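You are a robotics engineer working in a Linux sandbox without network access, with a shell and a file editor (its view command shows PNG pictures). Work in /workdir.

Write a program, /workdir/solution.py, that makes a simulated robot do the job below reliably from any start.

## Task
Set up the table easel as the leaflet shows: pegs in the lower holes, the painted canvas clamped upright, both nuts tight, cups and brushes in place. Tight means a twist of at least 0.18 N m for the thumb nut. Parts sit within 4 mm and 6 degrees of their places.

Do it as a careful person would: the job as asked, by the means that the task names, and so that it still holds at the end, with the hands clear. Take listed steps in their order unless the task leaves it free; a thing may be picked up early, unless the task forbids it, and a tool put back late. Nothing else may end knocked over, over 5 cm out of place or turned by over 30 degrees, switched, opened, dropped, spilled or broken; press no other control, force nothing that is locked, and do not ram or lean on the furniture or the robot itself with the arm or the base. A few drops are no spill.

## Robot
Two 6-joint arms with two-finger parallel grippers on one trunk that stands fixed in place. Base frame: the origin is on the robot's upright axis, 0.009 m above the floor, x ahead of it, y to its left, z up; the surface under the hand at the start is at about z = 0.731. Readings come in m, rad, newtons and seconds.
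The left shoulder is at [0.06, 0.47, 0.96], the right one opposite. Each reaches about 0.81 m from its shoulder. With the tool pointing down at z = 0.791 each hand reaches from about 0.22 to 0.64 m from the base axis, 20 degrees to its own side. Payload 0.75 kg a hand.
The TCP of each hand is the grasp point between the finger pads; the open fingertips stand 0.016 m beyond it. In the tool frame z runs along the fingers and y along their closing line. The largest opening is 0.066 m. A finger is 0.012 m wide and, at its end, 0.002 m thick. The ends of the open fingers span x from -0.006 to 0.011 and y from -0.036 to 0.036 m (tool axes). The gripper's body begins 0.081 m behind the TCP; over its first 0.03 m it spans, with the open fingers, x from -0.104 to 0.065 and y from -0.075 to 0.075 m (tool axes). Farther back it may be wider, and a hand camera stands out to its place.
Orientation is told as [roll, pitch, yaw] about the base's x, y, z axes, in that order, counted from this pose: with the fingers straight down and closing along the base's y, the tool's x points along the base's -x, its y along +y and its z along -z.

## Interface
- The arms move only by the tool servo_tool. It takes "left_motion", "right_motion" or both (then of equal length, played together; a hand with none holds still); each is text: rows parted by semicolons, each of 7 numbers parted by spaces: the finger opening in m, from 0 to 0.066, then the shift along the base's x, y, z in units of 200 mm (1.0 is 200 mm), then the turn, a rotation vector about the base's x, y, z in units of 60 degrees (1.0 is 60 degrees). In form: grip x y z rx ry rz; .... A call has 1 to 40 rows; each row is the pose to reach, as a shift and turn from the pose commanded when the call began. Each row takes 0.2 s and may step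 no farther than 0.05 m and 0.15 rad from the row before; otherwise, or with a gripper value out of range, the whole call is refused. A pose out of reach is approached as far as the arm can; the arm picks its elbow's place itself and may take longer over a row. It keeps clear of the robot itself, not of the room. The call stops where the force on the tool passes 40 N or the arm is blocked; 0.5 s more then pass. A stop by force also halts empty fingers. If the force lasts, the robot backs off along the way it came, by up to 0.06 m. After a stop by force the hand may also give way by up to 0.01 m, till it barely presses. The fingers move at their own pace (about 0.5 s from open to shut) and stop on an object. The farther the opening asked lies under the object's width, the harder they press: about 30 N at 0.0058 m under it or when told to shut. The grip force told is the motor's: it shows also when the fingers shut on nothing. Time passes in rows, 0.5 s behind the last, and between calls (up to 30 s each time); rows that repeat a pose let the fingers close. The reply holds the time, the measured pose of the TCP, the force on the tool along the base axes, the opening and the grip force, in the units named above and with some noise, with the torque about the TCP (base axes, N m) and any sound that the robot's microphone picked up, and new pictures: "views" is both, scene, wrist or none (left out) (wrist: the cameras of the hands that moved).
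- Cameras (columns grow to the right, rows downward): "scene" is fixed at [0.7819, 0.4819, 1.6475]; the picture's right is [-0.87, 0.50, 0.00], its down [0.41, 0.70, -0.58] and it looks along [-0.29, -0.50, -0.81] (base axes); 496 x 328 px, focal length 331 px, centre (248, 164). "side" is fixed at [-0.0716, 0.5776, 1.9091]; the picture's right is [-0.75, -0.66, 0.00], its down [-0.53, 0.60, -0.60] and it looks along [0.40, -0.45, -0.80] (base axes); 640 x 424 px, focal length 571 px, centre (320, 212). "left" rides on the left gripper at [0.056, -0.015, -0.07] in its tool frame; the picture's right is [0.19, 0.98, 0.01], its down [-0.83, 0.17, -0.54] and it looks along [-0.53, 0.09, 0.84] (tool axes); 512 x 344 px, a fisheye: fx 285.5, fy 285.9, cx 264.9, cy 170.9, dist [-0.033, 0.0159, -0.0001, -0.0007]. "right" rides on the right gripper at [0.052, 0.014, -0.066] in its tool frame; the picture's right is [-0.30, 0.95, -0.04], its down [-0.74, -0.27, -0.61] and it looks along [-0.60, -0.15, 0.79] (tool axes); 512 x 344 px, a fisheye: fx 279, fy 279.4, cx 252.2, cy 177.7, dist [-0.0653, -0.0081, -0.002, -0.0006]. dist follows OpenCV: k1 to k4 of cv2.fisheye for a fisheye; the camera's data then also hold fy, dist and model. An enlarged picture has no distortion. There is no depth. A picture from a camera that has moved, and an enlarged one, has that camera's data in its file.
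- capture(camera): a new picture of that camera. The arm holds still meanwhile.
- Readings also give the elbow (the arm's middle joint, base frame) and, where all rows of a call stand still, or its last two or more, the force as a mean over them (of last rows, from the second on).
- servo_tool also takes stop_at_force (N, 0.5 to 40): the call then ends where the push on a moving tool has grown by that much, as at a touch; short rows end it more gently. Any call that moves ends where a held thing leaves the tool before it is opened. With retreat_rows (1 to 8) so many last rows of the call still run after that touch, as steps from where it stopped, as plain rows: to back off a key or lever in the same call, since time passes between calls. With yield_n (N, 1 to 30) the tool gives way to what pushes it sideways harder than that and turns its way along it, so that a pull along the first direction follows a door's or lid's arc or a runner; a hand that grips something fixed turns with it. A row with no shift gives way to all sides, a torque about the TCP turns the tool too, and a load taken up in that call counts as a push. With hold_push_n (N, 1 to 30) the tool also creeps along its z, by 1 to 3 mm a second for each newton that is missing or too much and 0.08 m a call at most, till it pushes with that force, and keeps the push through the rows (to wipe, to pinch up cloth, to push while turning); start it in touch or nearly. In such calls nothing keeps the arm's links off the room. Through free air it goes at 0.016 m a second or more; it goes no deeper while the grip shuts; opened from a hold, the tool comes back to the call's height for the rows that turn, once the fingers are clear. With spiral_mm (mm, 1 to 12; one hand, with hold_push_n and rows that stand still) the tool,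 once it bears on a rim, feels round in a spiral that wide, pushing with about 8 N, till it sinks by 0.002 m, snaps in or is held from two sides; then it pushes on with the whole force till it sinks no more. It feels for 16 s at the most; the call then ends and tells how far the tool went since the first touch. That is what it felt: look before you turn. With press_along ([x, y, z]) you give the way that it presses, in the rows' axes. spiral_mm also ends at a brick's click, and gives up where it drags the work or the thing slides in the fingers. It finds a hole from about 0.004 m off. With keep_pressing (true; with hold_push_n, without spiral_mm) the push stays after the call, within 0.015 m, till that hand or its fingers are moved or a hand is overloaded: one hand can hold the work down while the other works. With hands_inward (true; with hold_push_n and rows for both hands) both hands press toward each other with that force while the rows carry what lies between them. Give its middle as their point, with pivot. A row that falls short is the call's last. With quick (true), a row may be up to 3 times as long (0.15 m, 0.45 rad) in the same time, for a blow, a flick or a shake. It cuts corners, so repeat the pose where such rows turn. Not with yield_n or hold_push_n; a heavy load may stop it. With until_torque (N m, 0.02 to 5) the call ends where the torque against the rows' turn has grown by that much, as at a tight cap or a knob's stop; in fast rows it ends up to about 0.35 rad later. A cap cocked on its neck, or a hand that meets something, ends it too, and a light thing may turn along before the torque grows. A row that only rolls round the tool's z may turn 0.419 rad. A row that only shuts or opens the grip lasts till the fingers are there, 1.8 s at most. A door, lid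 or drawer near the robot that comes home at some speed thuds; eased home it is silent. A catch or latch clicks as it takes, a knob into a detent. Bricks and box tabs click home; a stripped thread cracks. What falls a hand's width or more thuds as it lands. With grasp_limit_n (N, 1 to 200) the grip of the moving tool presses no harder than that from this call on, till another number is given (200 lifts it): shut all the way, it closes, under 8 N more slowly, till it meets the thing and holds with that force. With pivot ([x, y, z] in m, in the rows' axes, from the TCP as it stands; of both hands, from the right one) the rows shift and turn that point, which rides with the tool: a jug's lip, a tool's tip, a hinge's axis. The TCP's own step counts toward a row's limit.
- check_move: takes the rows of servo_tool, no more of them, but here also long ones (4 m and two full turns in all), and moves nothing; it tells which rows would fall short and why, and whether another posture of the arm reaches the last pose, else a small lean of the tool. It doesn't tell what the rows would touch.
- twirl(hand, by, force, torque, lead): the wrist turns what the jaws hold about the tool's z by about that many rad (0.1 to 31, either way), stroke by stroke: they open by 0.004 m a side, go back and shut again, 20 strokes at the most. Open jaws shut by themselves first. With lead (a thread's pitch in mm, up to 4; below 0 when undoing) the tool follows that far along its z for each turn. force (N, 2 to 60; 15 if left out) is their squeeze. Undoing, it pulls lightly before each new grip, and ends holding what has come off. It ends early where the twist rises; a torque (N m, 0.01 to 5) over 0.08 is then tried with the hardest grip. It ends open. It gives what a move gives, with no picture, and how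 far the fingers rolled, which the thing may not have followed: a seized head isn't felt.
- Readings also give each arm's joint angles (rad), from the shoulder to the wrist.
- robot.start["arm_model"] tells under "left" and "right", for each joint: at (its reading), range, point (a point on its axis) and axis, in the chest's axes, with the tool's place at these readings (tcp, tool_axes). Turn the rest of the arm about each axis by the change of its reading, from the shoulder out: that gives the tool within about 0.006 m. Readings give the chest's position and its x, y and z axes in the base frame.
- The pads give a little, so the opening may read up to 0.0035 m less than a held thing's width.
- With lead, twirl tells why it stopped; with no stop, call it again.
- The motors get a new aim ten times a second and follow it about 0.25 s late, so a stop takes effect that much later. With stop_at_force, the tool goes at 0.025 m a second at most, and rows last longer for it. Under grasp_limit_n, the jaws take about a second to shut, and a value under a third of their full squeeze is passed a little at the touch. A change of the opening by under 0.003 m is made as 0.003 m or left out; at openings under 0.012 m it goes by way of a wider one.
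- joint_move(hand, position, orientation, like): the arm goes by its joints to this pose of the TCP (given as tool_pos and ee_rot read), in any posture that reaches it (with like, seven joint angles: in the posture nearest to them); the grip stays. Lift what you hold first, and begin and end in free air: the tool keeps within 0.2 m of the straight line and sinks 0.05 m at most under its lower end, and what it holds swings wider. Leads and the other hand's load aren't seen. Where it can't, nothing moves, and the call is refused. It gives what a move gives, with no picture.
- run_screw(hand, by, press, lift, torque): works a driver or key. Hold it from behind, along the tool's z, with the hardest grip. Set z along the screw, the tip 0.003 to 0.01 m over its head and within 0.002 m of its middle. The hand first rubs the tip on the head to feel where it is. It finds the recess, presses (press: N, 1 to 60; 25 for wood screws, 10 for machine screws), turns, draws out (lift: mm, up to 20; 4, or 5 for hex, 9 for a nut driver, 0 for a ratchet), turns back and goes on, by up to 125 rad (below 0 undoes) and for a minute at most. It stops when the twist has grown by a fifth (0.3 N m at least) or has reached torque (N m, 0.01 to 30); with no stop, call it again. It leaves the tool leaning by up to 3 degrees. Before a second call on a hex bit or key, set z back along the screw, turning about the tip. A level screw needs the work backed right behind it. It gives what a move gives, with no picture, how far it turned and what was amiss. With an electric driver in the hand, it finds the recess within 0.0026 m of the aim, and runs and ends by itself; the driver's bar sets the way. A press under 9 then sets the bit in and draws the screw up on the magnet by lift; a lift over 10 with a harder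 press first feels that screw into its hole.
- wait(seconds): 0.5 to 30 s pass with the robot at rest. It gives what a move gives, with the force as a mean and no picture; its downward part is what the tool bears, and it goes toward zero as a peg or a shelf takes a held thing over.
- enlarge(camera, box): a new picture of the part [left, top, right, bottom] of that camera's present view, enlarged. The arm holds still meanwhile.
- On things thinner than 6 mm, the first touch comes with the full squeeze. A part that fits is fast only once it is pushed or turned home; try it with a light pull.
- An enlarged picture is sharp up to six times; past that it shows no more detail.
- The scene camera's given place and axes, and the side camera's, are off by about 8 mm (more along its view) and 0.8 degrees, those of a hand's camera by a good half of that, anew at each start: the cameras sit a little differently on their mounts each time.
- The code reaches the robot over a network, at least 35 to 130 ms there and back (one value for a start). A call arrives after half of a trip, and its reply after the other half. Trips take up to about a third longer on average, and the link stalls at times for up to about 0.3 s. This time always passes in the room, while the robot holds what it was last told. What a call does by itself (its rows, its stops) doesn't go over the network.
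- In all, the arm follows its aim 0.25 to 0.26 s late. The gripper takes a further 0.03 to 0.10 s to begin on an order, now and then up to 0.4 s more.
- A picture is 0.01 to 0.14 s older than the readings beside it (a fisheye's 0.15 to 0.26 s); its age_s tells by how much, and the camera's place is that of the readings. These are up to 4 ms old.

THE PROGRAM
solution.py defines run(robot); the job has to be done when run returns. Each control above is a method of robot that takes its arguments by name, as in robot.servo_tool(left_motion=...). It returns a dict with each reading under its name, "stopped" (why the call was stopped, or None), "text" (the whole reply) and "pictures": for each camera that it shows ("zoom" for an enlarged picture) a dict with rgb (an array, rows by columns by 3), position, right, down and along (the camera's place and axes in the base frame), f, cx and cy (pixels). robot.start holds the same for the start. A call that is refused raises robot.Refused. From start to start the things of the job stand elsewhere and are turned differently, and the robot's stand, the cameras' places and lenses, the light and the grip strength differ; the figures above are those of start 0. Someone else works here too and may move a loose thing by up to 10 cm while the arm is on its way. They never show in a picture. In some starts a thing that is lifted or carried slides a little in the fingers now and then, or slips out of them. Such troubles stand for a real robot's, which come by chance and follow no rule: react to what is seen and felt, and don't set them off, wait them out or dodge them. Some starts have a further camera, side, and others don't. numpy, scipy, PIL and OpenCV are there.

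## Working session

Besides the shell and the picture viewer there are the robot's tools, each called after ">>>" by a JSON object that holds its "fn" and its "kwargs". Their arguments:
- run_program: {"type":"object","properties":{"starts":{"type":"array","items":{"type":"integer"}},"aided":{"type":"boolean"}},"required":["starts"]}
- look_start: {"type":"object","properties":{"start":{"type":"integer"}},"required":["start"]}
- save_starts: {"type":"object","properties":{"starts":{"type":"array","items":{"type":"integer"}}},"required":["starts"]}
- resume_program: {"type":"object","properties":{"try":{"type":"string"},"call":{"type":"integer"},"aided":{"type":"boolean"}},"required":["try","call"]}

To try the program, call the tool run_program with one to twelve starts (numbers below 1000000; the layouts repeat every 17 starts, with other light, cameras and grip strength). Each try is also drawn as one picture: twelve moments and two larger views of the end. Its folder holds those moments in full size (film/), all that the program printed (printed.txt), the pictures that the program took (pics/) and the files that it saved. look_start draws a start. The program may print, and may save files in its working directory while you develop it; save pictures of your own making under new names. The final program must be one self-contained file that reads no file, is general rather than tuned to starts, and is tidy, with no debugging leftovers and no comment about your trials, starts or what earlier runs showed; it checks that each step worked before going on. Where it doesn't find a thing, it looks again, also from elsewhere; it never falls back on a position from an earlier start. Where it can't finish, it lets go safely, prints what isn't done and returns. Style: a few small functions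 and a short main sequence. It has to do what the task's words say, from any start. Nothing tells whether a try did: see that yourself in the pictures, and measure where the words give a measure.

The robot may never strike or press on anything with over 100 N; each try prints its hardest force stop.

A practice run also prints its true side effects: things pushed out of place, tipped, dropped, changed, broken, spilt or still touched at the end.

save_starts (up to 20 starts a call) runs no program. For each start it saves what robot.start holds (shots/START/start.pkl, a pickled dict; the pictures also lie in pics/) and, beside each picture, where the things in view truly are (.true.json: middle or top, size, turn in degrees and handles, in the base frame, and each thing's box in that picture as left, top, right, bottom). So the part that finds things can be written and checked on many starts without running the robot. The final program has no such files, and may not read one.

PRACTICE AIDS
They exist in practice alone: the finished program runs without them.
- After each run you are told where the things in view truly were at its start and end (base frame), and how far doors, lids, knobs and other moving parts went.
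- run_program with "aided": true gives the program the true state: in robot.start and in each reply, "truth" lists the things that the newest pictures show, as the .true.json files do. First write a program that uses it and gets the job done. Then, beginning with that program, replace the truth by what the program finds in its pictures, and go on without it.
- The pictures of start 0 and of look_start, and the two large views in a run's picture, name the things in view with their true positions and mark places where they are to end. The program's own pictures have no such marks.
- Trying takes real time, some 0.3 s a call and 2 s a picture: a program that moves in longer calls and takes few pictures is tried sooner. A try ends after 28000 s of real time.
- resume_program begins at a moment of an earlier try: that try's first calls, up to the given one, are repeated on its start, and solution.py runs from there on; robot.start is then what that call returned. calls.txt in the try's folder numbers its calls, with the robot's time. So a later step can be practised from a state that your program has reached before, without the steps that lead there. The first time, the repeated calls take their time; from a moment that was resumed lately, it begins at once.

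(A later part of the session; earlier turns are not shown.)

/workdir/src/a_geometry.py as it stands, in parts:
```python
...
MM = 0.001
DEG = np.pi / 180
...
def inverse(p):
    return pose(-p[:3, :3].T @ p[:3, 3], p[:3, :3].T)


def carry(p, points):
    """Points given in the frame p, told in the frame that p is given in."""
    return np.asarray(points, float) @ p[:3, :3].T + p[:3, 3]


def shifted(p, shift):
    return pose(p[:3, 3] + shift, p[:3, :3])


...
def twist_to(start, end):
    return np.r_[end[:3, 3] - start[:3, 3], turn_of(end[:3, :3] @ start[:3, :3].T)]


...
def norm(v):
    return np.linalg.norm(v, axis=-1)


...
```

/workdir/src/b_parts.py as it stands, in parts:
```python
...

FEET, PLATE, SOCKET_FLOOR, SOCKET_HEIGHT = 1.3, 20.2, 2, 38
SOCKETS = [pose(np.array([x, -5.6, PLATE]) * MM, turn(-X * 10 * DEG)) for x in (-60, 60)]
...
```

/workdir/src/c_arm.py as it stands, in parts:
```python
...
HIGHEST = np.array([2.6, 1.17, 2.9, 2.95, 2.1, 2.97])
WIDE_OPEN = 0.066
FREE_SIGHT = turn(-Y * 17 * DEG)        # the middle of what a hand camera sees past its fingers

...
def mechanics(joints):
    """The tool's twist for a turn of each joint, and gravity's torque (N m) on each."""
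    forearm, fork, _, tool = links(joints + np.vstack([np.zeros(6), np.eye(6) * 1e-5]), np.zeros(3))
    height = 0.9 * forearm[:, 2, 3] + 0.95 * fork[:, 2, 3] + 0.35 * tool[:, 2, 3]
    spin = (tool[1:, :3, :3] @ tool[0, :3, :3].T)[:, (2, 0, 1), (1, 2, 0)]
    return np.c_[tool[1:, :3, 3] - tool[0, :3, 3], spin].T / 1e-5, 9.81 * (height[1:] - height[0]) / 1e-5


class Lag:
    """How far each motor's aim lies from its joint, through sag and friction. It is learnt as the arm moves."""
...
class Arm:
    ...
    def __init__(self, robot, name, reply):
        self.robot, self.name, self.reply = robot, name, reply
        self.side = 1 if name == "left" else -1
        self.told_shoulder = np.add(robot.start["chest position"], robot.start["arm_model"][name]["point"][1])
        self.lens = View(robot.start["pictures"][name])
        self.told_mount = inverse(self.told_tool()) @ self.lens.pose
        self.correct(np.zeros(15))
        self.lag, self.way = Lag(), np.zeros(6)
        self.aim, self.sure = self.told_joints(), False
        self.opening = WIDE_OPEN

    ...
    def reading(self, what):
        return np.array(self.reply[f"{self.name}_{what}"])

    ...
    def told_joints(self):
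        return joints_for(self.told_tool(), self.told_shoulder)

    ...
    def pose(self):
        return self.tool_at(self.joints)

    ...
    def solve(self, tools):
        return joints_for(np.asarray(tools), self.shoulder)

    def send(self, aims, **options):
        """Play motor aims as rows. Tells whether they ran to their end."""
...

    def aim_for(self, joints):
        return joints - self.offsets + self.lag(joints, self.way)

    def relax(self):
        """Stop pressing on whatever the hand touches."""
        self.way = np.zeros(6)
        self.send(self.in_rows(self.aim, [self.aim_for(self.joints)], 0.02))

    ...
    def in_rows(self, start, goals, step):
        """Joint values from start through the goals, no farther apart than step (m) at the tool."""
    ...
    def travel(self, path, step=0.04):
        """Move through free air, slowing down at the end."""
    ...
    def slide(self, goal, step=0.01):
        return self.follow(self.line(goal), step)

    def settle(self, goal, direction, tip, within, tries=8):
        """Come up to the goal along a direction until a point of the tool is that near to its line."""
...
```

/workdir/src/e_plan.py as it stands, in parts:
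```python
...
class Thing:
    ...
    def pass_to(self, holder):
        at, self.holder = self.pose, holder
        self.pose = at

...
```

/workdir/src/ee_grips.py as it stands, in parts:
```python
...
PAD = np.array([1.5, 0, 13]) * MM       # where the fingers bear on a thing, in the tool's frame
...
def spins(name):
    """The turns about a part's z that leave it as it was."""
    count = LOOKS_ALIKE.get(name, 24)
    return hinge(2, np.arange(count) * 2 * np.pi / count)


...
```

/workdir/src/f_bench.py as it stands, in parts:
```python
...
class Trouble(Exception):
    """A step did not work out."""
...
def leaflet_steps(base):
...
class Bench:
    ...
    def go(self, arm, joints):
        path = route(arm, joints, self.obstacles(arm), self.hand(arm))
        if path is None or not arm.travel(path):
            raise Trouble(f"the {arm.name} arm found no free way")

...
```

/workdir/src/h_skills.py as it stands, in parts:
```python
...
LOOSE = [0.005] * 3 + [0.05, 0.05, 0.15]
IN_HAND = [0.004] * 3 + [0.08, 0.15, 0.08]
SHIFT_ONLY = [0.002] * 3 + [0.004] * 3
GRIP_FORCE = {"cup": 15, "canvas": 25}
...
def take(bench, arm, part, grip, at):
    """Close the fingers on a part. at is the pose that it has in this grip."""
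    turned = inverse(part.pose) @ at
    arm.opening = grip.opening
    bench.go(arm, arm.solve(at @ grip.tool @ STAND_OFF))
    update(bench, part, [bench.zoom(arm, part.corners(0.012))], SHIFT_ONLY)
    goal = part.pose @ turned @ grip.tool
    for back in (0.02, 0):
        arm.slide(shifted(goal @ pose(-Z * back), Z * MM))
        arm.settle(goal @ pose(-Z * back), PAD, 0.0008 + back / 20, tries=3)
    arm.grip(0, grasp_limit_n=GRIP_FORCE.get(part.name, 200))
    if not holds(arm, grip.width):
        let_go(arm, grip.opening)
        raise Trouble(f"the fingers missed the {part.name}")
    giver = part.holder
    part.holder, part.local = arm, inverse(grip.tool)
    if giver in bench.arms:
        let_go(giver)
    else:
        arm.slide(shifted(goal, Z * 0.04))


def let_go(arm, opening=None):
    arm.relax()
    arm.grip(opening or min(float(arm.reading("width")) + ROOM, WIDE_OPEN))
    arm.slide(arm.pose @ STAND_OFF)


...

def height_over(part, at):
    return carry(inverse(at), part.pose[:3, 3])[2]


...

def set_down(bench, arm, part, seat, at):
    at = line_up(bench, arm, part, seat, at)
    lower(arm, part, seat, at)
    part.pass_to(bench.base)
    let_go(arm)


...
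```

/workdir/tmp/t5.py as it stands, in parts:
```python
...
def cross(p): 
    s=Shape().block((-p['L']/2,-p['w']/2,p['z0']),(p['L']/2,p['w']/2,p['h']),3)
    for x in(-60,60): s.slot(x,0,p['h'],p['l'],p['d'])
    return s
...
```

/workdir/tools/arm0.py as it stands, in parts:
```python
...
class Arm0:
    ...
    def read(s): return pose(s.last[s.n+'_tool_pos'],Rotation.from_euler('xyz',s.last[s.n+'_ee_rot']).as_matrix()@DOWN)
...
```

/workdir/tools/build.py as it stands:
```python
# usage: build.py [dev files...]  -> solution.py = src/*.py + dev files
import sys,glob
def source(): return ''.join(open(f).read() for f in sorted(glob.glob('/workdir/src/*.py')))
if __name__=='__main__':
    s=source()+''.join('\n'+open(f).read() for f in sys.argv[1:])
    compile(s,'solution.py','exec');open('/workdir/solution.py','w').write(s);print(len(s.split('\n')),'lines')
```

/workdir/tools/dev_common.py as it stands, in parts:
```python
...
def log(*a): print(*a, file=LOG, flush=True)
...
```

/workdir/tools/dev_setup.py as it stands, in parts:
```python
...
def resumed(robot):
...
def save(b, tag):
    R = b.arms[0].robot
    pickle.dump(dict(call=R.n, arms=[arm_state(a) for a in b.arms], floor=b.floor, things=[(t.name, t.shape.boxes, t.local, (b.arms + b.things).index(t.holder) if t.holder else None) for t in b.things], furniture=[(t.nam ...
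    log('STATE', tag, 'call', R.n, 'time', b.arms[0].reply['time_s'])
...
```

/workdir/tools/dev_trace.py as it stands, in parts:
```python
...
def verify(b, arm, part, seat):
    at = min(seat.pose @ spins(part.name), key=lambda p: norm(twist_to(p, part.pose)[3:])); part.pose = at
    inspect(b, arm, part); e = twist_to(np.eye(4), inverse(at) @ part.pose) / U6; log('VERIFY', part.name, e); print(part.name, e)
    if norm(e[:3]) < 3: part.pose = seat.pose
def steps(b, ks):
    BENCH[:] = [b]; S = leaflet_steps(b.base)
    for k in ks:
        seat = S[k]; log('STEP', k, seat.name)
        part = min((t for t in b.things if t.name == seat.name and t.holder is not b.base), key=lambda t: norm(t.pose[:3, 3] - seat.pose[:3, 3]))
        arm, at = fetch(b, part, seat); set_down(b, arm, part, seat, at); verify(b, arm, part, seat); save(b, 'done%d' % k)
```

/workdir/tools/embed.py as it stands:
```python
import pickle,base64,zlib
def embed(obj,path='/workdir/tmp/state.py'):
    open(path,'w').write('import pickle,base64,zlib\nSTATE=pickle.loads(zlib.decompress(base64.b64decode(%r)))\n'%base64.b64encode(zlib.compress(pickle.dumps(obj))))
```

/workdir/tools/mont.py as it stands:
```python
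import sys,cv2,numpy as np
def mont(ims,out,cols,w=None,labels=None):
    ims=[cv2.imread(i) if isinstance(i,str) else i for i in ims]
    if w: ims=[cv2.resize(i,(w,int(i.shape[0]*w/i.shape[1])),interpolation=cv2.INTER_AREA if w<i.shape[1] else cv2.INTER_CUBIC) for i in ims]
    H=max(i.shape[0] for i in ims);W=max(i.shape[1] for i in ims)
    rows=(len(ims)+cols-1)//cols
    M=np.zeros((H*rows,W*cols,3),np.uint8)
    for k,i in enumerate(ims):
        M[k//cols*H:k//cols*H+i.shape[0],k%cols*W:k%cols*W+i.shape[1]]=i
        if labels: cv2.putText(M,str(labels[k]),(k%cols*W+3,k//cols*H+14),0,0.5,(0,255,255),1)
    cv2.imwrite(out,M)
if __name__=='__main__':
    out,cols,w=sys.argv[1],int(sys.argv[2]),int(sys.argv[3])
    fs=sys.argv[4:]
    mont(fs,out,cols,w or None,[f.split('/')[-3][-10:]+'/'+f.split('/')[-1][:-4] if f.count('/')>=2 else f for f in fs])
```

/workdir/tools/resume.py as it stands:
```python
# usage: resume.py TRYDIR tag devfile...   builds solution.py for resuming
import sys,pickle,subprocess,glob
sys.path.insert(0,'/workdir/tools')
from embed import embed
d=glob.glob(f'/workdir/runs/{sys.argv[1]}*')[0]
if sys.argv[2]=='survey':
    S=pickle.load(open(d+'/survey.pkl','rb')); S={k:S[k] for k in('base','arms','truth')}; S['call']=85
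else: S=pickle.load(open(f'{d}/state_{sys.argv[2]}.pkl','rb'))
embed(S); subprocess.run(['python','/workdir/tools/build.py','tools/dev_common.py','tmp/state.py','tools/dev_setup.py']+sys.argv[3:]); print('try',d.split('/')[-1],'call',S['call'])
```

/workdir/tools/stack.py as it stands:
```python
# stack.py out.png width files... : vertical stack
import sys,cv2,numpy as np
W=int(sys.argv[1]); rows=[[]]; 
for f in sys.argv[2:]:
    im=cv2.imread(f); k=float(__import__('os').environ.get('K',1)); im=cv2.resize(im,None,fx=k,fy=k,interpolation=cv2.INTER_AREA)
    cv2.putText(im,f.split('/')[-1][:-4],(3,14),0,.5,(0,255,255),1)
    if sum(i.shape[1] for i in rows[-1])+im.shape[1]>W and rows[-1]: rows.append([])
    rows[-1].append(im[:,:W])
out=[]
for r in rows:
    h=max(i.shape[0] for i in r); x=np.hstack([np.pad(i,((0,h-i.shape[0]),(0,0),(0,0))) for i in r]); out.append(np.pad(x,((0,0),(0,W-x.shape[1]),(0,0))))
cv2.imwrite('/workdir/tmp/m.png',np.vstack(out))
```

>>> {"fn": "resume_program", "kwargs": {"try": "018_start0", "call": 182}}

```text
start 0: the program ran to its end; ended at 432 s after 129 calls; force stops 0; side effects: easel post1 is still touched; picture: runs/022_start0/film.png
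truly, at the start (base frame, m): easel base middle [0.469, -0.031, 0.768], turned -83.0 degrees; easel upright middle [0.635, 0.056, 0.854], turned 87.0 degrees; rest peg middle [0.364, -0.325, 0.754], turned -155.0 degrees; easel upright middle [0.603, -0.083, 0.854], turned 98.0 degrees; rest peg middle [0.355, 0.012, 0.754], turned 116.0 degrees; cross rail middle [0.375, 0.284, 0.744], turned 65.0 degrees; picture ledge middle [0.467, 0.24, 0.747], turned 76.0 degrees; top clamp middle [0.567, 0.263, 0.747], turned -106.0 degrees; head rail middle [0.663, 0.224, 0.743], turned -98.0 degrees; painted canvas middle [0.623, -0.319, 0.787], turned 87.0 degrees; dipper cup middle [0.415, -0.284, 0.756], turned 107.0 degrees; dipper cup middle [0.499, -0.517, 0.75], turned -92.0 degrees; blue stencil brush middle [0.53, -0.293, 0.797], turned -135.0 degrees; green stencil brush middle [0.514, -0.401, 0.792], turned -108.0 degrees; yellow stencil brush middle [0.503, -0.238, 0.787], turned -61.0 degrees; thumb nut middle [0.336, -0.142, 0.744], turned -28.0 degrees
truly, at the end (base frame, m): easel base middle [0.469, -0.031, 0.768], turned -83.0 degrees; easel upright middle [0.477, 0.03, 0.877], turned 97.0 degrees; rest peg middle [0.364, -0.325, 0.754], turned -155.0 degrees; easel upright middle [0.502, -0.088, 0.916], turned 100.0 degrees; rest peg middle [0.355, 0.012, 0.754], turned 116.0 degrees; cross rail middle [0.375, 0.284, 0.744], turned 65.0 degrees; picture ledge middle [0.467, 0.24, 0.747], turned 76.0 degrees; top clamp middle [0.567, 0.263, 0.747], turned -106.0 degrees; head rail middle [0.663, 0.224, 0.743], turned -98.0 degrees; painted canvas middle [0.623, -0.319, 0.787], turned 87.0 degrees; dipper cup middle [0.415, -0.284, 0.756], turned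 107.0 degrees; dipper cup middle [0.499, -0.517, 0.75], turned -92.0 degrees; blue stencil brush middle [0.53, -0.293, 0.797], turned -135.0 degrees; green stencil brush middle [0.514, -0.401, 0.792], turned -108.0 degrees; yellow stencil brush middle [0.503, -0.238, 0.787], turned -61.0 degrees; thumb nut middle [0.336, -0.142, 0.744], turned -28.0 degrees
```

```bash
cd /workdir && cat $(ls -d runs/* | tail -1)/log.txt | cut -c1-400
```

```text
60 [-0.05 -0.68 57.65] [ 0.    2.66  2.64  2.65  7.71  2.72  0.    1.06  0.88 -0.18 -0.09 -0.07]
15 [ 0.3   1.81 16.79] [ 0.    2.58  2.34  3.24  8.12  3.33  0.    1.09  1.08  0.62 -0.04  0.11]
50 [-0.61  0.82 52.1 ] [0.   2.56 2.23 3.26 7.94 3.08 0.   1.08 1.   0.59 0.14 0.34]
10 [-0.71  0.84  9.19] [ 0.    2.65  2.08  3.18  7.47  3.39  0.    1.04  1.1   0.45 -0.    0.46]
(-2.4, -2.4) True 2 [-1.88 -2.49  3.49] [-2.52 -1.15 -0.15] [0.  0.1 4.8]
(-2.4, -1.2) True 4 [-2.6  -1.47  2.48] [-2.93 -0.53 -0.29] [ 0.1 -0.3  4.1]
(-2.4, 0) True 4 [-2.55 -0.07  2.81] [-2.33  0.92 -0.19] [0.2 0.8 5.1]
(-2.4, 1.2) True 4 [-2.16  1.03  3.  ] [-2.31  1.59 -0.21] [0.  0.  4.7]
(-2.4, 2.4) True 4 [-2.11  2.27  3.2 ] [-1.76  3.37 -0.27] [-0.3 -0.2  4.5]
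(-1.2, -2.4) True 4 [-0.92 -2.48  2.9 ] [-1.85 -1.   -0.22] [0.1 0.7 3.5]
(-1.2, -1.2) True 2 [-1.25 -1.65  4.38] [ 0.16  0.62 -2.1 ] [-0.8  0.9  4.5]
(-1.2, 0) True 6 [-0.55 -0.03  3.1 ] [-0.12  0.86 -2.  ] [-0.6 -0.1  5.3]
(-1.2, 1.2) True 4 [-0.72  1.1   2.69] [-0.58  1.57 -1.55] [-1.8 -1.8  5.5]
(-1.2, 2.4) True 4 [-1.44  2.02  2.89] [-1.04  1.98 -1.57] [-1.  -0.5  4.8]
(0, -2.4) True 4 [ 0.33 -2.5   3.51] [-0.82 -1.42 -0.33] [-0.2  0.4  5.2]
(0, -1.2) True 4 [ 0.5  -1.37  4.08] [-0.24  0.14 -0.48] [-1.1  0.1  3.4]
(0, 0) True 4 [-0.3  -0.18  2.81] [-0.07  1.46 -1.94] [0.1 0.9 2.2]
(0, 1.2) True 4 [0.39 0.75 2.64] [-0.23  1.35 -2.09] [-0.8 -1.2  3.5]
(0, 2.4) True 2 [-0.11  2.76  3.68] [ 0.69  6.86 -0.33] [ 0.9 -0.1  9.1]
(1.2, -2.4) True 6 [ 1.68 -2.34  2.71] [ 1.46 -0.95 -0.47] [-0.3 -0.2  5.8]
(1.2, -1.2) True 4 [ 1.33 -0.97  3.07] [ 0.99  0.61 -0.5 ] [-1.  -0.9  5.8]
(1.2, 0) True 4 [ 0.95 -0.27  2.94] [ 0.23  1.22 -1.21] [1.2 1.4 2.9]
(1.2, 1.2) True 4 [1.03 0.99 3.34] [ 1.42  1.79 -0.59] [ 0.6 -0.9  4.8]
(1.2, 2.4) True 4 [1.67 2.19 2.37] [ 1.6   3.84 -0.2 ] [-0.1  0.   2.9]
(2.4, -2.4) True 4 [ 2.21 -2.41  2.51] [ 1.91 -1.22 -0.57] [0.1 0.2 6.4]
(2.4, -1.2) True 4 [ 2.63 -1.37  3.17] [ 3.01 -0.13 -0.28] [-1.5 -1.3  4.6]
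(2.4, 0) True 4 [ 2.57 -0.08  2.92] [ 2.4   1.45 -0.39] [0.8 0.4 4.1]
(2.4, 1.2) True 2 [2.54 1.37 4.35] [ 2.65  3.33 -0.41] [ 0.7 -0.4  5. ]
(2.4, 2.4) True 4 [2.23 2.81 2.73] [ 1.59  3.14 -0.46] [ 0.3 -0.4  5.2]
```

```bash
cd /workdir && python - <<'E'
exec(open('tools/lib.py').read())
a0,D=pickle.load(open('runs/019_start0/D.pkl','rb'))
E=np.array([d[1]-d[2] for d in D]); Tq=np.array([-mechanics(a0+d[2])[0].T@np.r_[d[3],d[4]] for d in D])
up=list(range(10,17))+list(range(62,69)); dn=list(range(38,49))
print((E[up].mean(0)-E[dn].mean(0))*1000,Tq[up].mean(0)-Tq[dn].mean(0),(Tq[up].mean(0)-Tq[dn].mean(0))/(E[up].mean(0)-E[dn].mean(0)))
print(Tq[dn].std(0))
ow=list(range(len(D)-16,len(D)))
print((E[ow].mean(0)-E[dn].mean(0))*1000,Tq[ow].mean(0)-Tq[dn].mean(0),(Tq[ow].mean(0)-Tq[dn].mean(0))/(E[ow].mean(0)-E[dn].mean(0)))
E
```

```text
[ 4.82 28.78  6.34  3.35  4.36 -1.54] [ 0.2   1.29  0.63  0.19 -0.05 -0.01] [ 42.25  44.66  99.68  55.27 -12.08   3.86]
[0.29 0.33 0.45 0.08 0.23 0.02]
[ 5.14 31.42  9.3   5.65  6.12 -0.13] [ 0.06  1.33  0.64  0.19 -0.03  0.01] [  11.21   42.17   68.36   33.01   -4.09 -107.4 ]
```

```bash
cd /workdir && python - <<'E'
s=open('src/c_arm.py').read()
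s=s.replace("WIDE_OPEN = 0.066\n","STIFFNESS = np.array([60, 265, 227, 78, 60, 20])       # of the joints, in N m per rad\nWIDE_OPEN = 0.066\n")
s=s.replace('''    def aim_for(self, joints):
        return joints - self.offsets + self.lag(joints, self.way)
''','''    def aim_for(self, joints):
        return joints - self.offsets + self.lag(joints, self.way) + self.push @ mechanics(joints)[0] / STIFFNESS

    def bear(self, force, point):
        """From the next move on, push with this force at this point."""
        self.push = np.r_[force, np.cross(point - self.pose[:3, 3], force)]
''')
s=s.replace("self.lag, self.way = Lag(), np.zeros(6)","self.lag, self.way, self.push = Lag(), np.zeros(6), np.zeros(6)")
s=s.replace('''        self.way = np.zeros(6)
        self.send(self.in_rows(self.aim, [self.aim_for''','''        self.way, self.push = np.zeros((2, 6))
        self.send(self.in_rows(self.aim, [self.aim_for''')
open('src/c_arm.py','w').write(s)
E
cat > tmp/e4.py <<'E'
def run(robot):
    b = resumed(robot); R = b.arms[1]; part = next(t for t in b.things if t.holder is R); seat = leaflet_steps(b.base)[1]
    at = min(seat.pose @ spins(part.name), key=lambda p: norm(twist_to(p, part.pose)[3:])); ax = seat.pose[:3, 2]
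    goal = lambda h, o=(0, 0): shifted(at, ax * (seat.depth + h * MM) + seat.pose[:3, :2] @ o * MM) @ inverse(part.local)
    where = lambda: np.r_[carry(inverse(seat.pose), part.pose[:3, 3]) / MM - Z * seat.depth / MM, twist_to(at, part.pose)[3:] @ seat.pose[:3, :3] / DEG]
    for h in (60, 15, 50, 10): R.travel([R.solve(goal(h))])
    o = (-.3, .5); R.settle(goal(3, o), -ax, part.local[:3, 3], .0005); R.slide(goal(-5, o), .002); log(where()); o = where()[:2]; D = []
    def rec(tag):
        J = mechanics(R.joints)[0]; D.append((R.aim - R.told_joints() - R.lag(R.joints, R.way), -J.T @ np.r_[R.reading('wrist_force'), R.reading('ft_torque')]))
        log(tag, where(), R.reading('wrist_force') @ seat.pose[:3, :3], R.reading('ft_torque'), D[-1][0] * 1000, D[-1][1])
    force = 4
    while force <= 24:
        h = where()[2]; R.bear(-ax * force, part.pose[:3, 3]); R.slide(goal(h - 5, o), .003); rec(force)
        if h - where()[2] < 2: force += 4
    for f in ((5, 0), (-5, 0), (0, 5), (0, -5), (0, 0)):
        R.bear(-ax * 20 + seat.pose[:3, :2] @ f, R.pose[:3, 3]); R.slide(goal(where()[2] - 2, o), .003); rec(f)
    pickle.dump(D, open('D.pkl', 'wb'))
    part.pass_to(b.base); let_go(R); verify(b, R, part, seat); save(b, 'done1')
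E
python tools/resume.py 018 hover182 tools/dev_trace.py tmp/e4.py
```

```text
1535 lines
try 018_start0 call 182
```

>>> {"fn": "resume_program", "kwargs": {"try": "018_start0", "call": 182}}

```text
start 0: the program ran to its end; ended at 355 s after 36 calls; force stops 1, the hardest at 51 N; side effects: none; picture: runs/023_start0/film.png
truly, at the start (base frame, m): easel base middle [0.469, -0.031, 0.768], turned -83.0 degrees; easel upright middle [0.635, 0.056, 0.854], turned 87.0 degrees; rest peg middle [0.364, -0.325, 0.754], turned -155.0 degrees; easel upright middle [0.603, -0.083, 0.854], turned 98.0 degrees; rest peg middle [0.355, 0.012, 0.754], turned 116.0 degrees; cross rail middle [0.375, 0.284, 0.744], turned 65.0 degrees; picture ledge middle [0.467, 0.24, 0.747], turned 76.0 degrees; top clamp middle [0.567, 0.263, 0.747], turned -106.0 degrees; head rail middle [0.663, 0.224, 0.743], turned -98.0 degrees; painted canvas middle [0.623, -0.319, 0.787], turned 87.0 degrees; dipper cup middle [0.415, -0.284, 0.756], turned 107.0 degrees; dipper cup middle [0.499, -0.517, 0.75], turned -92.0 degrees; blue stencil brush middle [0.53, -0.293, 0.797], turned -135.0 degrees; green stencil brush middle [0.514, -0.401, 0.792], turned -108.0 degrees; yellow stencil brush middle [0.503, -0.238, 0.787], turned -61.0 degrees; thumb nut middle [0.336, -0.142, 0.744], turned -28.0 degrees
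truly, at the end (base frame, m): easel base middle [0.467, -0.033, 0.768], turned -83.0 degrees; easel upright middle [0.476, 0.029, 0.877], turned 97.0 degrees; rest peg middle [0.364, -0.325, 0.754], turned -155.0 degrees; easel upright middle [0.49, -0.091, 0.877], turned 97.0 degrees; rest peg middle [0.355, 0.012, 0.754], turned 116.0 degrees; cross rail middle [0.375, 0.284, 0.744], turned 65.0 degrees; picture ledge middle [0.467, 0.24, 0.747], turned 76.0 degrees; top clamp middle [0.567, 0.263, 0.747], turned -106.0 degrees; head rail middle [0.663, 0.224, 0.743], turned -98.0 degrees; painted canvas middle [0.623, -0.318, 0.787], turned 87.0 degrees; dipper cup middle [0.416, -0.284, 0.756], turned 107.0 degrees; dipper cup middle [0.499, -0.517, 0.75], turned -92.0 degrees; blue stencil brush middle [0.53, -0.293, 0.797], turned -135.0 degrees; green stencil brush middle [0.514, -0.4, 0.792], turned -108.0 degrees; yellow stencil brush middle [0.503, -0.238, 0.787], turned -61.0 degrees; thumb nut middle [0.336, -0.142, 0.744], turned -28.0 degrees
upright [-1.27  2.73  0.34  0.58 -0.14 -0.22]
```

```bash
cd /workdir && cat $(ls -d runs/* | tail -1)/log.txt | cut -c1-400
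```

```text
[-0.23  0.75 -1.61  0.32 -0.3   0.03]
4 [-0.43  1.72 -1.69  0.66 -0.32  0.3 ] [ 0.03 -1.74 11.07] [-0.17  0.06 -0.09] [ 1.66 15.22  7.9  16.47  0.71 -0.13] [0.17 6.25 3.86 0.81 0.29 0.03]
8 [-0.53  2.08 -1.96  0.62  0.11  0.17] [-0.86 -1.82 16.33] [-0.15 -0.03 -0.06] [ 7.75 24.78 12.61 18.93  9.62 -4.15] [-0.02  9.42  6.17  1.26  0.78  0.05]
12 [ 0.37  1.94 -2.01  0.51  0.05 -0.08] [-1.06  0.09 18.49] [ 0.18 -0.19  0.  ] [11.96 33.67 21.3  20.46  7.77 -2.94] [ 0.55 10.95  7.7   1.53  1.32 -0.09]
16 [ 0.32  1.9  -2.1   0.48  0.25 -0.19] [-1.1  -0.76 21.59] [ 0.04 -0.09 -0.11] [16.29 43.06 27.08 24.31 12.71 -5.94] [ 0.54 12.59  8.61  1.68  1.26 -0.1 ]
20 [ 0.49  1.99 -2.19  0.67  0.3  -0.42] [-1.72  1.38 26.23] [ 0.06 -0.12 -0.14] [ 18.6   52.1   31.93  37.71  15.49 -18.33] [ 1.22 15.25 10.92  2.21  1.66 -0.13]
24 [  1.89  -1.93 -16.85  -0.65  -0.06  -0.86] [-2.73  5.28 21.13] [ 0.1  -0.26 -0.18] [ 19.25  42.04  31.15  35.87  20.21 -27.35] [ 1.74 12.4   9.81  2.07  1.72 -0.18]
24 [  3.94  -6.15 -40.59  -1.73  -0.71  -1.14] [-3.58  7.13 17.69] [ 0.28 -0.17 -0.04] [ 15.7   29.95  28.44  23.1    8.73 -20.88] [ 1.61 10.65  9.    1.8   1.81 -0.18]
24 [  2.96  -6.88 -59.96  -1.39   0.03  -1.67] [ 1.18 -2.39 25.06] [ 0.19  0.01 -0.34] [ 14.07  38.34  25.19  23.39   0.97 -35.56] [ 1.51 14.22  8.52  1.49  0.29 -0.39]
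CALL 202 servo_tool  [('stopped', 'stopped in row 3 (right hand): the force on the tool passed its limit at 51 N (the readings are from after the stop); the commanded pose is now the measured one'), ('time_s', 334.2), ("right joints allow a turn about the tool's z of", [1.571, -4.363]), ('stops so far', '1, the hardest at 51 N'), ('stopped in row 3 (right hand)', 'the force on the tool passed its 
24 [  1.89  -6.04 -59.98  -0.54   0.39  -1.37] [ 0.3   0.08 -0.7 ] [ 0.14 -0.11  0.01] [ 2.6   6.53 -1.08  5.41  3.31 -2.38] [ 0.11 -0.25 -0.13 -0.04  0.05 -0.07]
(5, 0) [  2.04  -4.89 -59.79   0.04   0.14  -1.57] [  3.2  -16.4   22.71] [ 0.14  0.18 -0.17] [-30.65  59.02  22.7   27.31  -1.01 -35.66] [-2.31 12.44  4.38  0.39 -0.46 -0.24]
(-5, 0) [  2.3   -4.96 -60.23  -0.05   0.14  -1.3 ] [ 17.29 -18.77  25.84] [-0.19  0.1  -0.39] [ 49.05  55.72   9.58  27.84 -28.17 -31.26] [ 3.84 12.57  1.52  0.69 -3.61 -0.2 ]
(0, 5) [  1.78  -5.   -59.91  -0.3    0.12  -1.29] [ 10.03 -21.17  22.38] [ 0.03  0.03 -0.13] [-15.74  57.05  16.73   7.09 -16.13 -14.71] [-0.73 11.55  1.76  0.27 -1.91 -0.12]
(0, -5) [  2.47  -4.91 -59.91  -0.15   0.02  -1.47] [ 11.56 -11.21  22.8 ] [ 0.24 -0.01 -0.07] [ 36.46  56.85  23.57  24.33 -16.9  -24.61] [ 3.12 11.89  3.62  0.99 -1.9  -0.2 ]
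(0, 0) [  2.01  -4.84 -59.99  -0.15   0.06  -1.43] [  9.51 -16.74  22.65] [-0.06  0.18 -0.31] [  9.56  56.04  20.27  19.45 -17.16 -24.21] [ 0.64 11.62  2.65  0.44 -1.95 -0.22]
  1 inspect upright moved [-2.44 -1.61  0.81  0.02  0.59 -0.24] sup 0.87 659
VERIFY upright [-1.27  2.73  0.34  0.58 -0.14 -0.22]
STATE done1 call 218 time 355.2
```

```bash
cd /workdir && grep -v "^     " runs/018_start0/log.txt | cut -c1-220; grep -A8 "hover126" runs/018_start0/log.txt | cut -c1-200; python - <<'E'
exec(open('tools/lib.py').read())
for t in('126','182'):
    S=pickle.load(open(f'runs/018_start0/state_hover{t}.pkl','rb'))
    for n,bx,l,h in S['things']:
        if h in(0,1): print(n,h); print(l[:3]*[57.3,57.3,57.3,1000])
E
grep "CALL" runs/023_start0/log.txt | cut -c1-1200
```

```text
STEP 0 upright
  1 inspect upright moved [ 0.88 -0.62 -0.58 -0.1   0.07 -0.76] sup 0.84 897
  plan upright 1.49 left pad [  0.   0. 115.] z [ 0.   -0.87 -0.5 ] y [1. 0. 0.] seat
  2 take upright moved [ 1.84  0.34 -1.18  0.11  0.06  0.05] sup 0.81 339
  3 check_hold upright moved [ 3.13  0.22 -0.31 -0.06 -1.51 -0.88] sup 0.71 155
  plan upright 0.24 left pad [ -0.35   0.07 115.32] z [ 0.01 -0.85 -0.52] y [ 1.    0.02 -0.  ] seat
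  4 line_up base moved [ 0.56 -0.79  0.    0.   -0.   -0.06] sup 0.94 862
  5 line_up upright moved [-2.66 -1.32  1.14 -0.31  0.77  0.27] sup 0.85 365
  6 register [array([ 0.28, -0.73, -0.01]), array([ 0.83, -0.6 ,  0.86])]
  7 line_up upright moved [ 0.55 -0.56  1.01 -0.09 -0.05 -0.11] sup 0.88 208
STATE hover126 call 126 time 211.3
CALL 133 servo_tool  [('stopped', 'stopped in row 3 (left hand): it sank and bears again, or is held from two sides; the commanded pose is now the measured one'), ('time_s', 222.4), ("left joints allow a turn about the t
  8 inspect upright moved [-0.35  0.49  0.95 -0.05  0.47  0.17] sup 0.9 537
VERIFY upright [0.54 0.44 0.89 0.47 0.02 0.17]
STATE done0 call 142 time 234.3
STEP 1 upright
  9 inspect upright moved [ 0.17 -1.09 -0.52  0.    0.   -1.99] sup 0.9 971
  plan upright 1.13 right pad [ 0.  0. 70.] z [ 0.   -0.74 -0.67] y [1. 0. 0.] seat
  10 take upright moved [ 0.72  0.16 -1.12 -0.05  0.03 -0.01] sup 0.91 334
  11 check_hold upright moved [ 2.53 -0.16  0.46  0.49 -0.36 -1.25] sup 0.83 158
  plan upright 0.27 right pad [ 0.97  2.01 69.54] z [ 0.01 -0.74 -0.67] y [ 1.    0.02 -0.01] seat
  12 line_up base moved [-0.64  0.62 -0.    0.   -0.   -0.08] sup 0.93 739
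  13 line_up upright moved [-3.21 -0.16  1.43 -0.39  0.71 -1.17] sup 0.84 300
  14 register [array([-0.27, -0.38, -0.07]), array([ 0.07, -0.04, -0.08])]
  15 line_up upright moved [-0.23 -0.09  0.82 -0.02 -0.04  0.01] sup 0.8 156
STATE hover182 call 182 time 315.0
CALL 191 servo_tool  [('stopped', None), ('time_s', 339.7), ("right joints allow a turn about the tool's z of", [1.745, -4.189]), ('heard', 'thud')]
  16 inspect upright moved [-0.72  0.64  0.69  0.05  0.27 -2.24] sup 0.32 598
STATE hover126 call 126 time 211.3
     [ 0.44 -0.53 43.4   0.01  0.32  0.47] F [-0.4  0.4  1.2] T [0.03 0.02 0.06] w 16.8 212.3 []
     [ 0.72 -1.56 39.1  -0.04  0.12  0.17] F [-0.2  1.   1.3] T [-0.05 -0.01 -0.04] w 16.8 213.1 []
     [ 1.54 -0.26 39.55 -0.14 -0.62  0.03] F [-2.   3.2 -0.7] T [-0.03 -0.02 -0.09] w 16.8 213.8 []
     [-0.5   0.72 36.81  0.14 -0.19 -0.17] F [ 1.8 -4.  -0.9] T [ 0.09 -0.04  0.03] w 16.8 214.6 []
     [ 0.85  0.46 35.18  0.37 -0.22  0.04] F [ 1.9 -2.8 -1.2] T [-0.04  0.02 -0.03] w 16.8 215.3 []
     [ 0.19 -0.81 36.13  0.01  0.32  0.48] F [ 1.2 -1.6 -1.7] T [-0.1   0.04 -0.05] w 16.8 216.1 []
CALL 133 servo_tool  [('stopped', 'stopped in row 3 (left hand): it sank and bears again, or is held from two sides; the commanded pose is now the measured one'), ('time_s', 222.4), ("left joints allo
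     [-0.48 -6.1   1.36 -2.91  0.19  0.07] F [ 0.9 -1.5  3. ] T [0.06 0.24 0.02] w 16.8 222.4 ['hold_push_n', 'spiral_mm', 'press_along']
upright 0
[[ -0.13  29.29 -49.25  99.73]
 [ 57.29   0.77   0.31  -1.19]
 [  0.82 -49.24 -29.29  70.14]]
upright 1
[[ -1.9   38.06 -42.79  52.85]
 [ 57.25   2.44  -0.36  -0.16]
 [  1.58 -42.77 -38.1   57.49]]
CALL 202 servo_tool  [('stopped', 'stopped in row 3 (right hand): the force on the tool passed its limit at 51 N (the readings are from after the stop); the commanded pose is now the measured one'), ('time_s', 334.2), ("right joints allow a turn about the tool's z of", [1.571, -4.363]), ('stops so far', '1, the hardest at 51 N'), ('stopped in row 3 (right hand)', 'the force on the tool passed its limit at 51 N (the readings are from after the stop); the commanded pose is now the measured one')]
```

```bash
cd /workdir && python - <<'E'
s=open('src/h_skills.py').read()
s=s.replace("IN_HAND = [0.004] * 3 + [0.08, 0.15, 0.08]","IN_HAND = [0.003, 0.001, 0.003, 0.003, 0.15, 0.003]")
s=s.replace("SHIFT_ONLY = [0.002] * 3 + [0.004] * 3","SHIFT_ONLY = [0.002] * 3 + [0.002] * 3")
s=s.replace('''    for back in (0.02, 0):
        arm.slide(shifted(goal @ pose(-Z * back), Z * MM))
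        arm.settle(goal @ pose(-Z * back), PAD, 0.0008 + back / 20, tries=3)
''','''    arm.slide(shifted(goal @ pose(-Z * 0.004), Z * MM))
    arm.settle(goal, goal[:3, 2], PAD, 0.8 * MM, tries=4)
''')
a=s.index('def height_over'); b=s.index('def set_down')
s=s[:a]+'''class Descent:
    """A held part's way into its seat. Places are told in the seat's axes, from where the part is to end."""

    def __init__(self, arm, part, seat, at):
        self.arm, self.part, self.seat, self.at = arm, part, seat, at
        self.axes = seat.pose[:3, :3]

    @property
    def place(self):
        return (self.part.pose[:3, 3] - self.at[:3, 3]) @ self.axes

    def tool(self, aside, height):
        return shifted(self.at, self.axes @ np.r_[aside, height]) @ inverse(self.part.local)

    def move(self, aside, height, force=0, step=0.004):
        self.arm.bear(-self.axes[:, 2] * force, self.part.pose[:3, 3])
        self.arm.slide(self.tool(aside, height), step)
        return self.place[2]

    def poise(self, aside, within):
        """Hold the part just over the mouth."""
        self.move(aside, self.seat.depth + 7 * MM)
        self.arm.settle(self.tool(aside, self.seat.depth + 3 * MM), -self.axes[:, 2], self.part.local[:3, 3], within)

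    def tap(self, aside):
        self.poise(aside, 0.6 * MM)
        return self.move(aside, self.seat.depth - 5 * MM, step=0.002)

    def press(self, most):
        """Push harder and harder, as long as it takes to keep the part going."""
        aside, force = self.place[:2], 2
        while force <= most and self.place[2] > -3 * MM:
            before = self.place[2]
            force += 3 * (before - self.move(aside, before - 5 * MM, force) < 2 * MM)

    def slide_down(self):
        for height in np.linspace(self.seat.depth, -3 * MM, int(self.seat.depth / 0.02) + 2)[1:]:
            if self.move((0, 0), height) > height + 8 * MM:
                break


def lower(arm, part, seat, at):
    """Lead the part down into its seat."""
    descent = Descent(arm, part, seat, at)
    if seat.tight:
        descent.tap((0, 0))
        descent.press(17)
    else:
        descent.poise((0, 0), 1 * MM)
        descent.slide_down()
    if descent.place[2] > 3 * MM:
        raise Trouble(f"the {part.name} sticks")


'''+s[b:]
open('src/h_skills.py','w').write(s)
s=open('src/b_parts.py').read()
s=s.replace("1.3, 20.2, 2, 38","1.3, 20.2, 2.6, 38")
open('src/b_parts.py','w').write(s)
E
cat > tmp/e5.py <<'E'
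def run(robot):
    b = resumed(robot); S = leaflet_steps(b.base)
    for t in b.things:
        if t.holder is b.base: t.pose = min((s.pose for s in S if s.name == t.name), key=lambda p: norm(p[:3, 3] - t.pose[:3, 3]))
    steps(b, KS)
E
cat > tools/go.sh <<'E'
#!/bin/bash
# go.sh TRY tag "steps"
echo "KS = [$3]" > /workdir/tmp/ks.py
python /workdir/tools/resume.py $1 $2 tools/dev_trace.py tmp/ks.py ${4:-tmp/e5.py}
E
cat > tools/last.sh <<'E'
#!/bin/bash
cat $(ls -d /workdir/runs/* | tail -1)/log.txt | cut -c1-${1:-200}
E
chmod +x tools/*.sh; tools/go.sh 023 done1 2
```

```text
1556 lines
try 023_start0 call 218
```

>>> {"fn": "resume_program", "kwargs": {"try": "023_start0", "call": 218}}

```text
start 0: the program crashed; ended at 419 s after 45 calls; force stops 1, the hardest at 51 N; side effects: easel rail is still touched; picture: runs/024_start0/film.png
truly, at the start (base frame, m): easel base middle [0.469, -0.031, 0.768], turned -83.0 degrees; easel upright middle [0.635, 0.056, 0.854], turned 87.0 degrees; rest peg middle [0.364, -0.325, 0.754], turned -155.0 degrees; easel upright middle [0.603, -0.083, 0.854], turned 98.0 degrees; rest peg middle [0.355, 0.012, 0.754], turned 116.0 degrees; cross rail middle [0.375, 0.284, 0.744], turned 65.0 degrees; picture ledge middle [0.467, 0.24, 0.747], turned 76.0 degrees; top clamp middle [0.567, 0.263, 0.747], turned -106.0 degrees; head rail middle [0.663, 0.224, 0.743], turned -98.0 degrees; painted canvas middle [0.623, -0.319, 0.787], turned 87.0 degrees; dipper cup middle [0.415, -0.284, 0.756], turned 107.0 degrees; dipper cup middle [0.499, -0.517, 0.75], turned -92.0 degrees; blue stencil brush middle [0.53, -0.293, 0.797], turned -135.0 degrees; green stencil brush middle [0.514, -0.401,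 0.792], turned -108.0 degrees; yellow stencil brush middle [0.503, -0.238, 0.787], turned -61.0 degrees; thumb nut middle [0.336, -0.142, 0.744], turned -28.0 degrees
truly, at the end (base frame, m): easel base middle [0.467, -0.033, 0.768], turned -83.0 degrees; easel upright middle [0.475, 0.028, 0.877], turned 97.0 degrees; rest peg middle [0.364, -0.325, 0.754], turned -155.0 degrees; easel upright middle [0.49, -0.091, 0.877], turned 97.0 degrees; rest peg middle [0.355, 0.012, 0.754], turned 116.0 degrees; cross rail middle [0.5, -0.032, 0.979], turned 97.0 degrees; picture ledge middle [0.467, 0.24, 0.747], turned 76.0 degrees; top clamp middle [0.567, 0.263, 0.747], turned -106.0 degrees; head rail middle [0.663, 0.224, 0.743], turned -98.0 degrees; painted canvas middle [0.623, -0.318, 0.787], turned 87.0 degrees; dipper cup middle [0.416, -0.284, 0.756], turned 107.0 degrees; dipper cup middle [0.499, -0.517, 0.75], turned -92.0 degrees; blue stencil brush middle [0.53, -0.293, 0.797], turned -135.0 degrees; green stencil brush middle [0.514, -0.4, 0.792], turned -108.0 degrees; yellow stencil brush middle [0.503, -0.238, 0.787], turned -61.0 degrees; thumb nut middle [0.336, -0.142, 0.744], turned -28.0 degrees
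Traceback (most recent call last):
  File "solution.py", line 1555, in run
    steps(b, KS)
    ~~~~~^^^^^^^
  File "solution.py", line 1547, in steps
    arm, at = fetch(b, part, seat); set_down(b, arm, part, seat, at); verify(b, arm, part, seat); save(b, 'done%d' % k)
                                    ~~~~~~~~^^^^^^^^^^^^^^^^^^^^^^^^
  File "solution.py", line 1409, in set_down
    lower(arm, part, seat, at)
    ~~~~~^^^^^^^^^^^^^^^^^^^^^
  File "solution.py", line 1535, in lower
    try: return _lower(arm, part, seat, at)
                ~~~~~~^^^^^^^^^^^^^^^^^^^^^
  File "solution.py", line 1404, in lower
    raise Trouble(f"the {part.name} sticks")
<run_path>.Trouble: the cross rail sticks
```

```bash
cd /workdir && tools/last.sh
```

```text
STEP 2 cross rail
  1 inspect cross rail moved [ 3.03  1.02 -0.36  0.06  0.16 -0.21] sup 0.97 510
  plan cross rail 1.2 left pad [-78.   0.   9.] z [ 0.59  0.   -0.81] y [-0. -1. -0.] seat
  2 take cross rail moved [-0.16  0.58  0.26 -0.   -0.   -0.  ] sup 0.78 121
  3 check_hold cross rail moved [-0.6   0.09  0.42 -0.55  0.25 -0.01] sup 0.76 93
  plan cross rail 0.42 left pad [-78.07   0.57   9.4 ] z [ 0.58  0.   -0.82] y [ 0. -1. -0.] seat
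  4 line_up base moved [-1.26 -2.34 -0.    0.   -0.   -0.35] sup 0.93 685
  5 line_up cross rail moved [ 0.21  1.1  -0.5   0.55  0.06  0.07] sup 0.83 518
  6 register [array([ 0.06, -0.33, -0.29]), array([-0.5 , -0.65, -0.57])]
  7 line_up cross rail moved [ 0.55  0.37 -1.16  0.01 -0.02  0.01] sup 0.81 427
STATE hover258 call 258 time 412.7
     [  0.28   0.04 206.27   0.01  -0.08  -0.12] F [ 6.3 -3.7 -0.2] T [ 0.06  0.05 -0.03] w 27.0 413.7 []
     [ -1.92   3.7  205.1    0.15   0.12   0.52] F [ 6.3 -3.1  0. ] T [ 0.05  0.07 -0.04] w 27.0 414.4 []
     [  0.72   1.21 180.36   0.08  -0.2    0.07] F [ 5.7 -3.7  0.1] T [ 0.07  0.04 -0.05] w 27.0 417.1 []
     [  0.98   0.65 177.09   0.98  -1.71   0.2 ] F [ 4.5 -2.4  5.1] T [-0.01  0.07 -0.02] w 27.0 418.9 []
```

```bash
cd /workdir && ls runs/024_start0/film; K=0.75 python tools/stack.py 1500 runs/024_start0/v00{2,3,5,6}*.jpg $(ls runs/024_start0/film/* | tail -2)
```

```text
00_310s.png
01_328s.png
02_328s.png
03_346s.png
04_346s.png
05_365s.png
06_365s.png
07_387s.png
08_387s.png
09_407s.png
10_407s.png
11_419s.png
```

View /workdir/tmp/m.png

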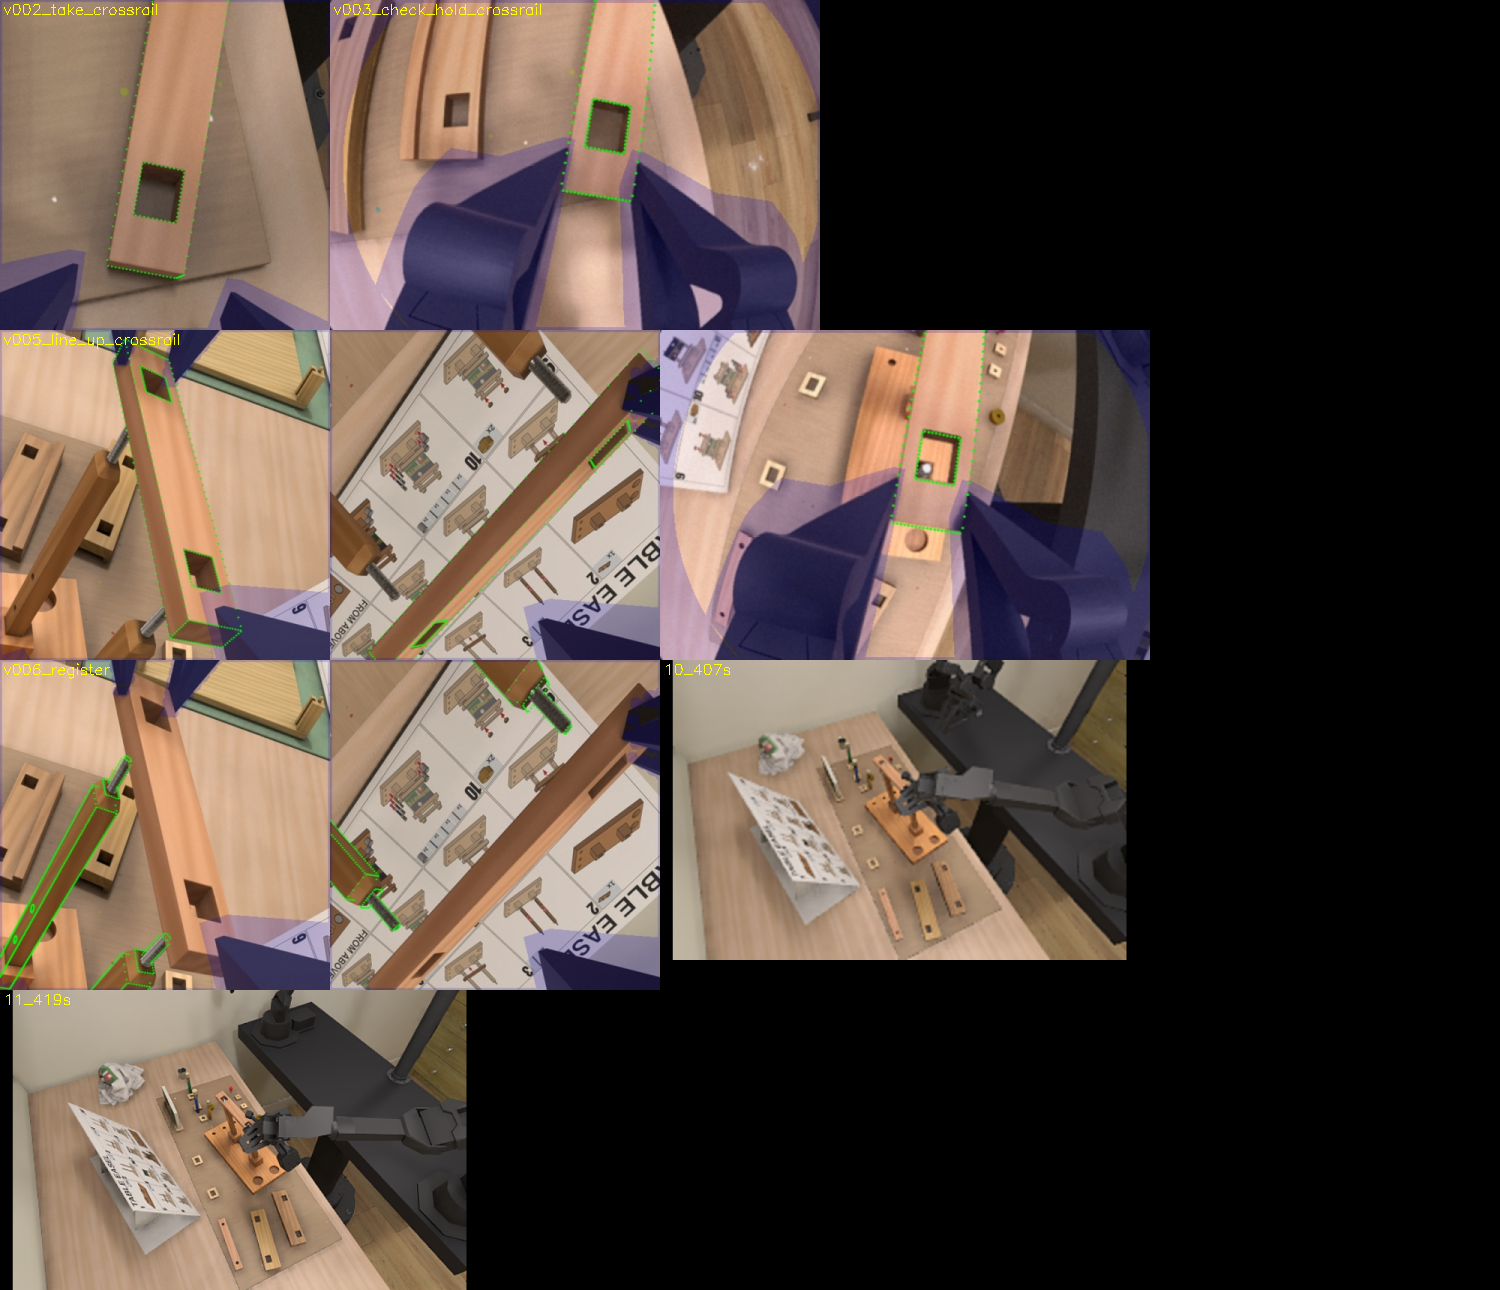

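```bash
cd /workdir && cat > tmp/e4.py <<'E'
def run(robot):
    b = resumed(robot); R = b.arms[0]; part = next(t for t in b.things if t.holder is R); seat = leaflet_steps(b.base)[2]
    at = min(seat.pose @ spins(part.name), key=lambda p: norm(twist_to(p, part.pose)[3:])); d = Descent(R, part, seat, at)
    d.poise((0, 0), .001); seat.depth = .178
    for o in [(x, 0) for x in (1, 0, -1, -2, -3, -4, -5)] + [(-1.5, y) for y in (-3, -2, -1, 1, 2, 3)]:
        d.poise(np.array(o) * MM, .0007); w = d.place / MM; d.move(np.array(o) * MM, .166); log(o, w, d.place / MM, R.reading('wrist_force'))
    d.poise((0, 0), .0005); log(d.place / MM)
E
tools/go.sh 024 hover258 "" tmp/e4.py
```

```text
1558 lines
try 024_start0 call 258
```

>>> {"fn": "resume_program", "kwargs": {"try": "024_start0", "call": 258}}

```text
start 0: the program ran to its end; ended at 512 s after 101 calls; force stops 0; side effects: easel rail is still touched; picture: runs/025_start0/film.png
truly, at the start (base frame, m): easel base middle [0.469, -0.031, 0.768], turned -83.0 degrees; easel upright middle [0.635, 0.056, 0.854], turned 87.0 degrees; rest peg middle [0.364, -0.325, 0.754], turned -155.0 degrees; easel upright middle [0.603, -0.083, 0.854], turned 98.0 degrees; rest peg middle [0.355, 0.012, 0.754], turned 116.0 degrees; cross rail middle [0.375, 0.284, 0.744], turned 65.0 degrees; picture ledge middle [0.467, 0.24, 0.747], turned 76.0 degrees; top clamp middle [0.567, 0.263, 0.747], turned -106.0 degrees; head rail middle [0.663, 0.224, 0.743], turned -98.0 degrees; painted canvas middle [0.623, -0.319, 0.787], turned 87.0 degrees; dipper cup middle [0.415, -0.284, 0.756], turned 107.0 degrees; dipper cup middle [0.499, -0.517, 0.75], turned -92.0 degrees; blue stencil brush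 middle [0.53, -0.293, 0.797], turned -135.0 degrees; green stencil brush middle [0.514, -0.401, 0.792], turned -108.0 degrees; yellow stencil brush middle [0.503, -0.238, 0.787], turned -61.0 degrees; thumb nut middle [0.336, -0.142, 0.744], turned -28.0 degrees
truly, at the end (base frame, m): easel base middle [0.467, -0.033, 0.768], turned -83.0 degrees; easel upright middle [0.476, 0.029, 0.877], turned 97.0 degrees; rest peg middle [0.364, -0.325, 0.754], turned -155.0 degrees; easel upright middle [0.49, -0.091, 0.877], turned 97.0 degrees; rest peg middle [0.355, 0.012, 0.754], turned 116.0 degrees; cross rail middle [0.5, -0.031, 0.982], turned 97.0 degrees; picture ledge middle [0.467, 0.24, 0.747], turned 76.0 degrees; top clamp middle [0.567, 0.263, 0.747], turned -106.0 degrees; head rail middle [0.663, 0.224, 0.743], turned -98.0 degrees; painted canvas middle [0.623, -0.318, 0.787], turned 87.0 degrees; dipper cup middle [0.416, -0.284, 0.756], turned 107.0 degrees; dipper cup middle [0.499, -0.517, 0.75], turned -92.0 degrees; blue stencil brush middle [0.53, -0.293, 0.797], turned -135.0 degrees; green stencil brush middle [0.514, -0.4, 0.792], turned -108.0 degrees; yellow stencil brush middle [0.503, -0.238, 0.787], turned -61.0 degrees; thumb nut middle [0.336, -0.142, 0.744], turned -28.0 degrees
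```

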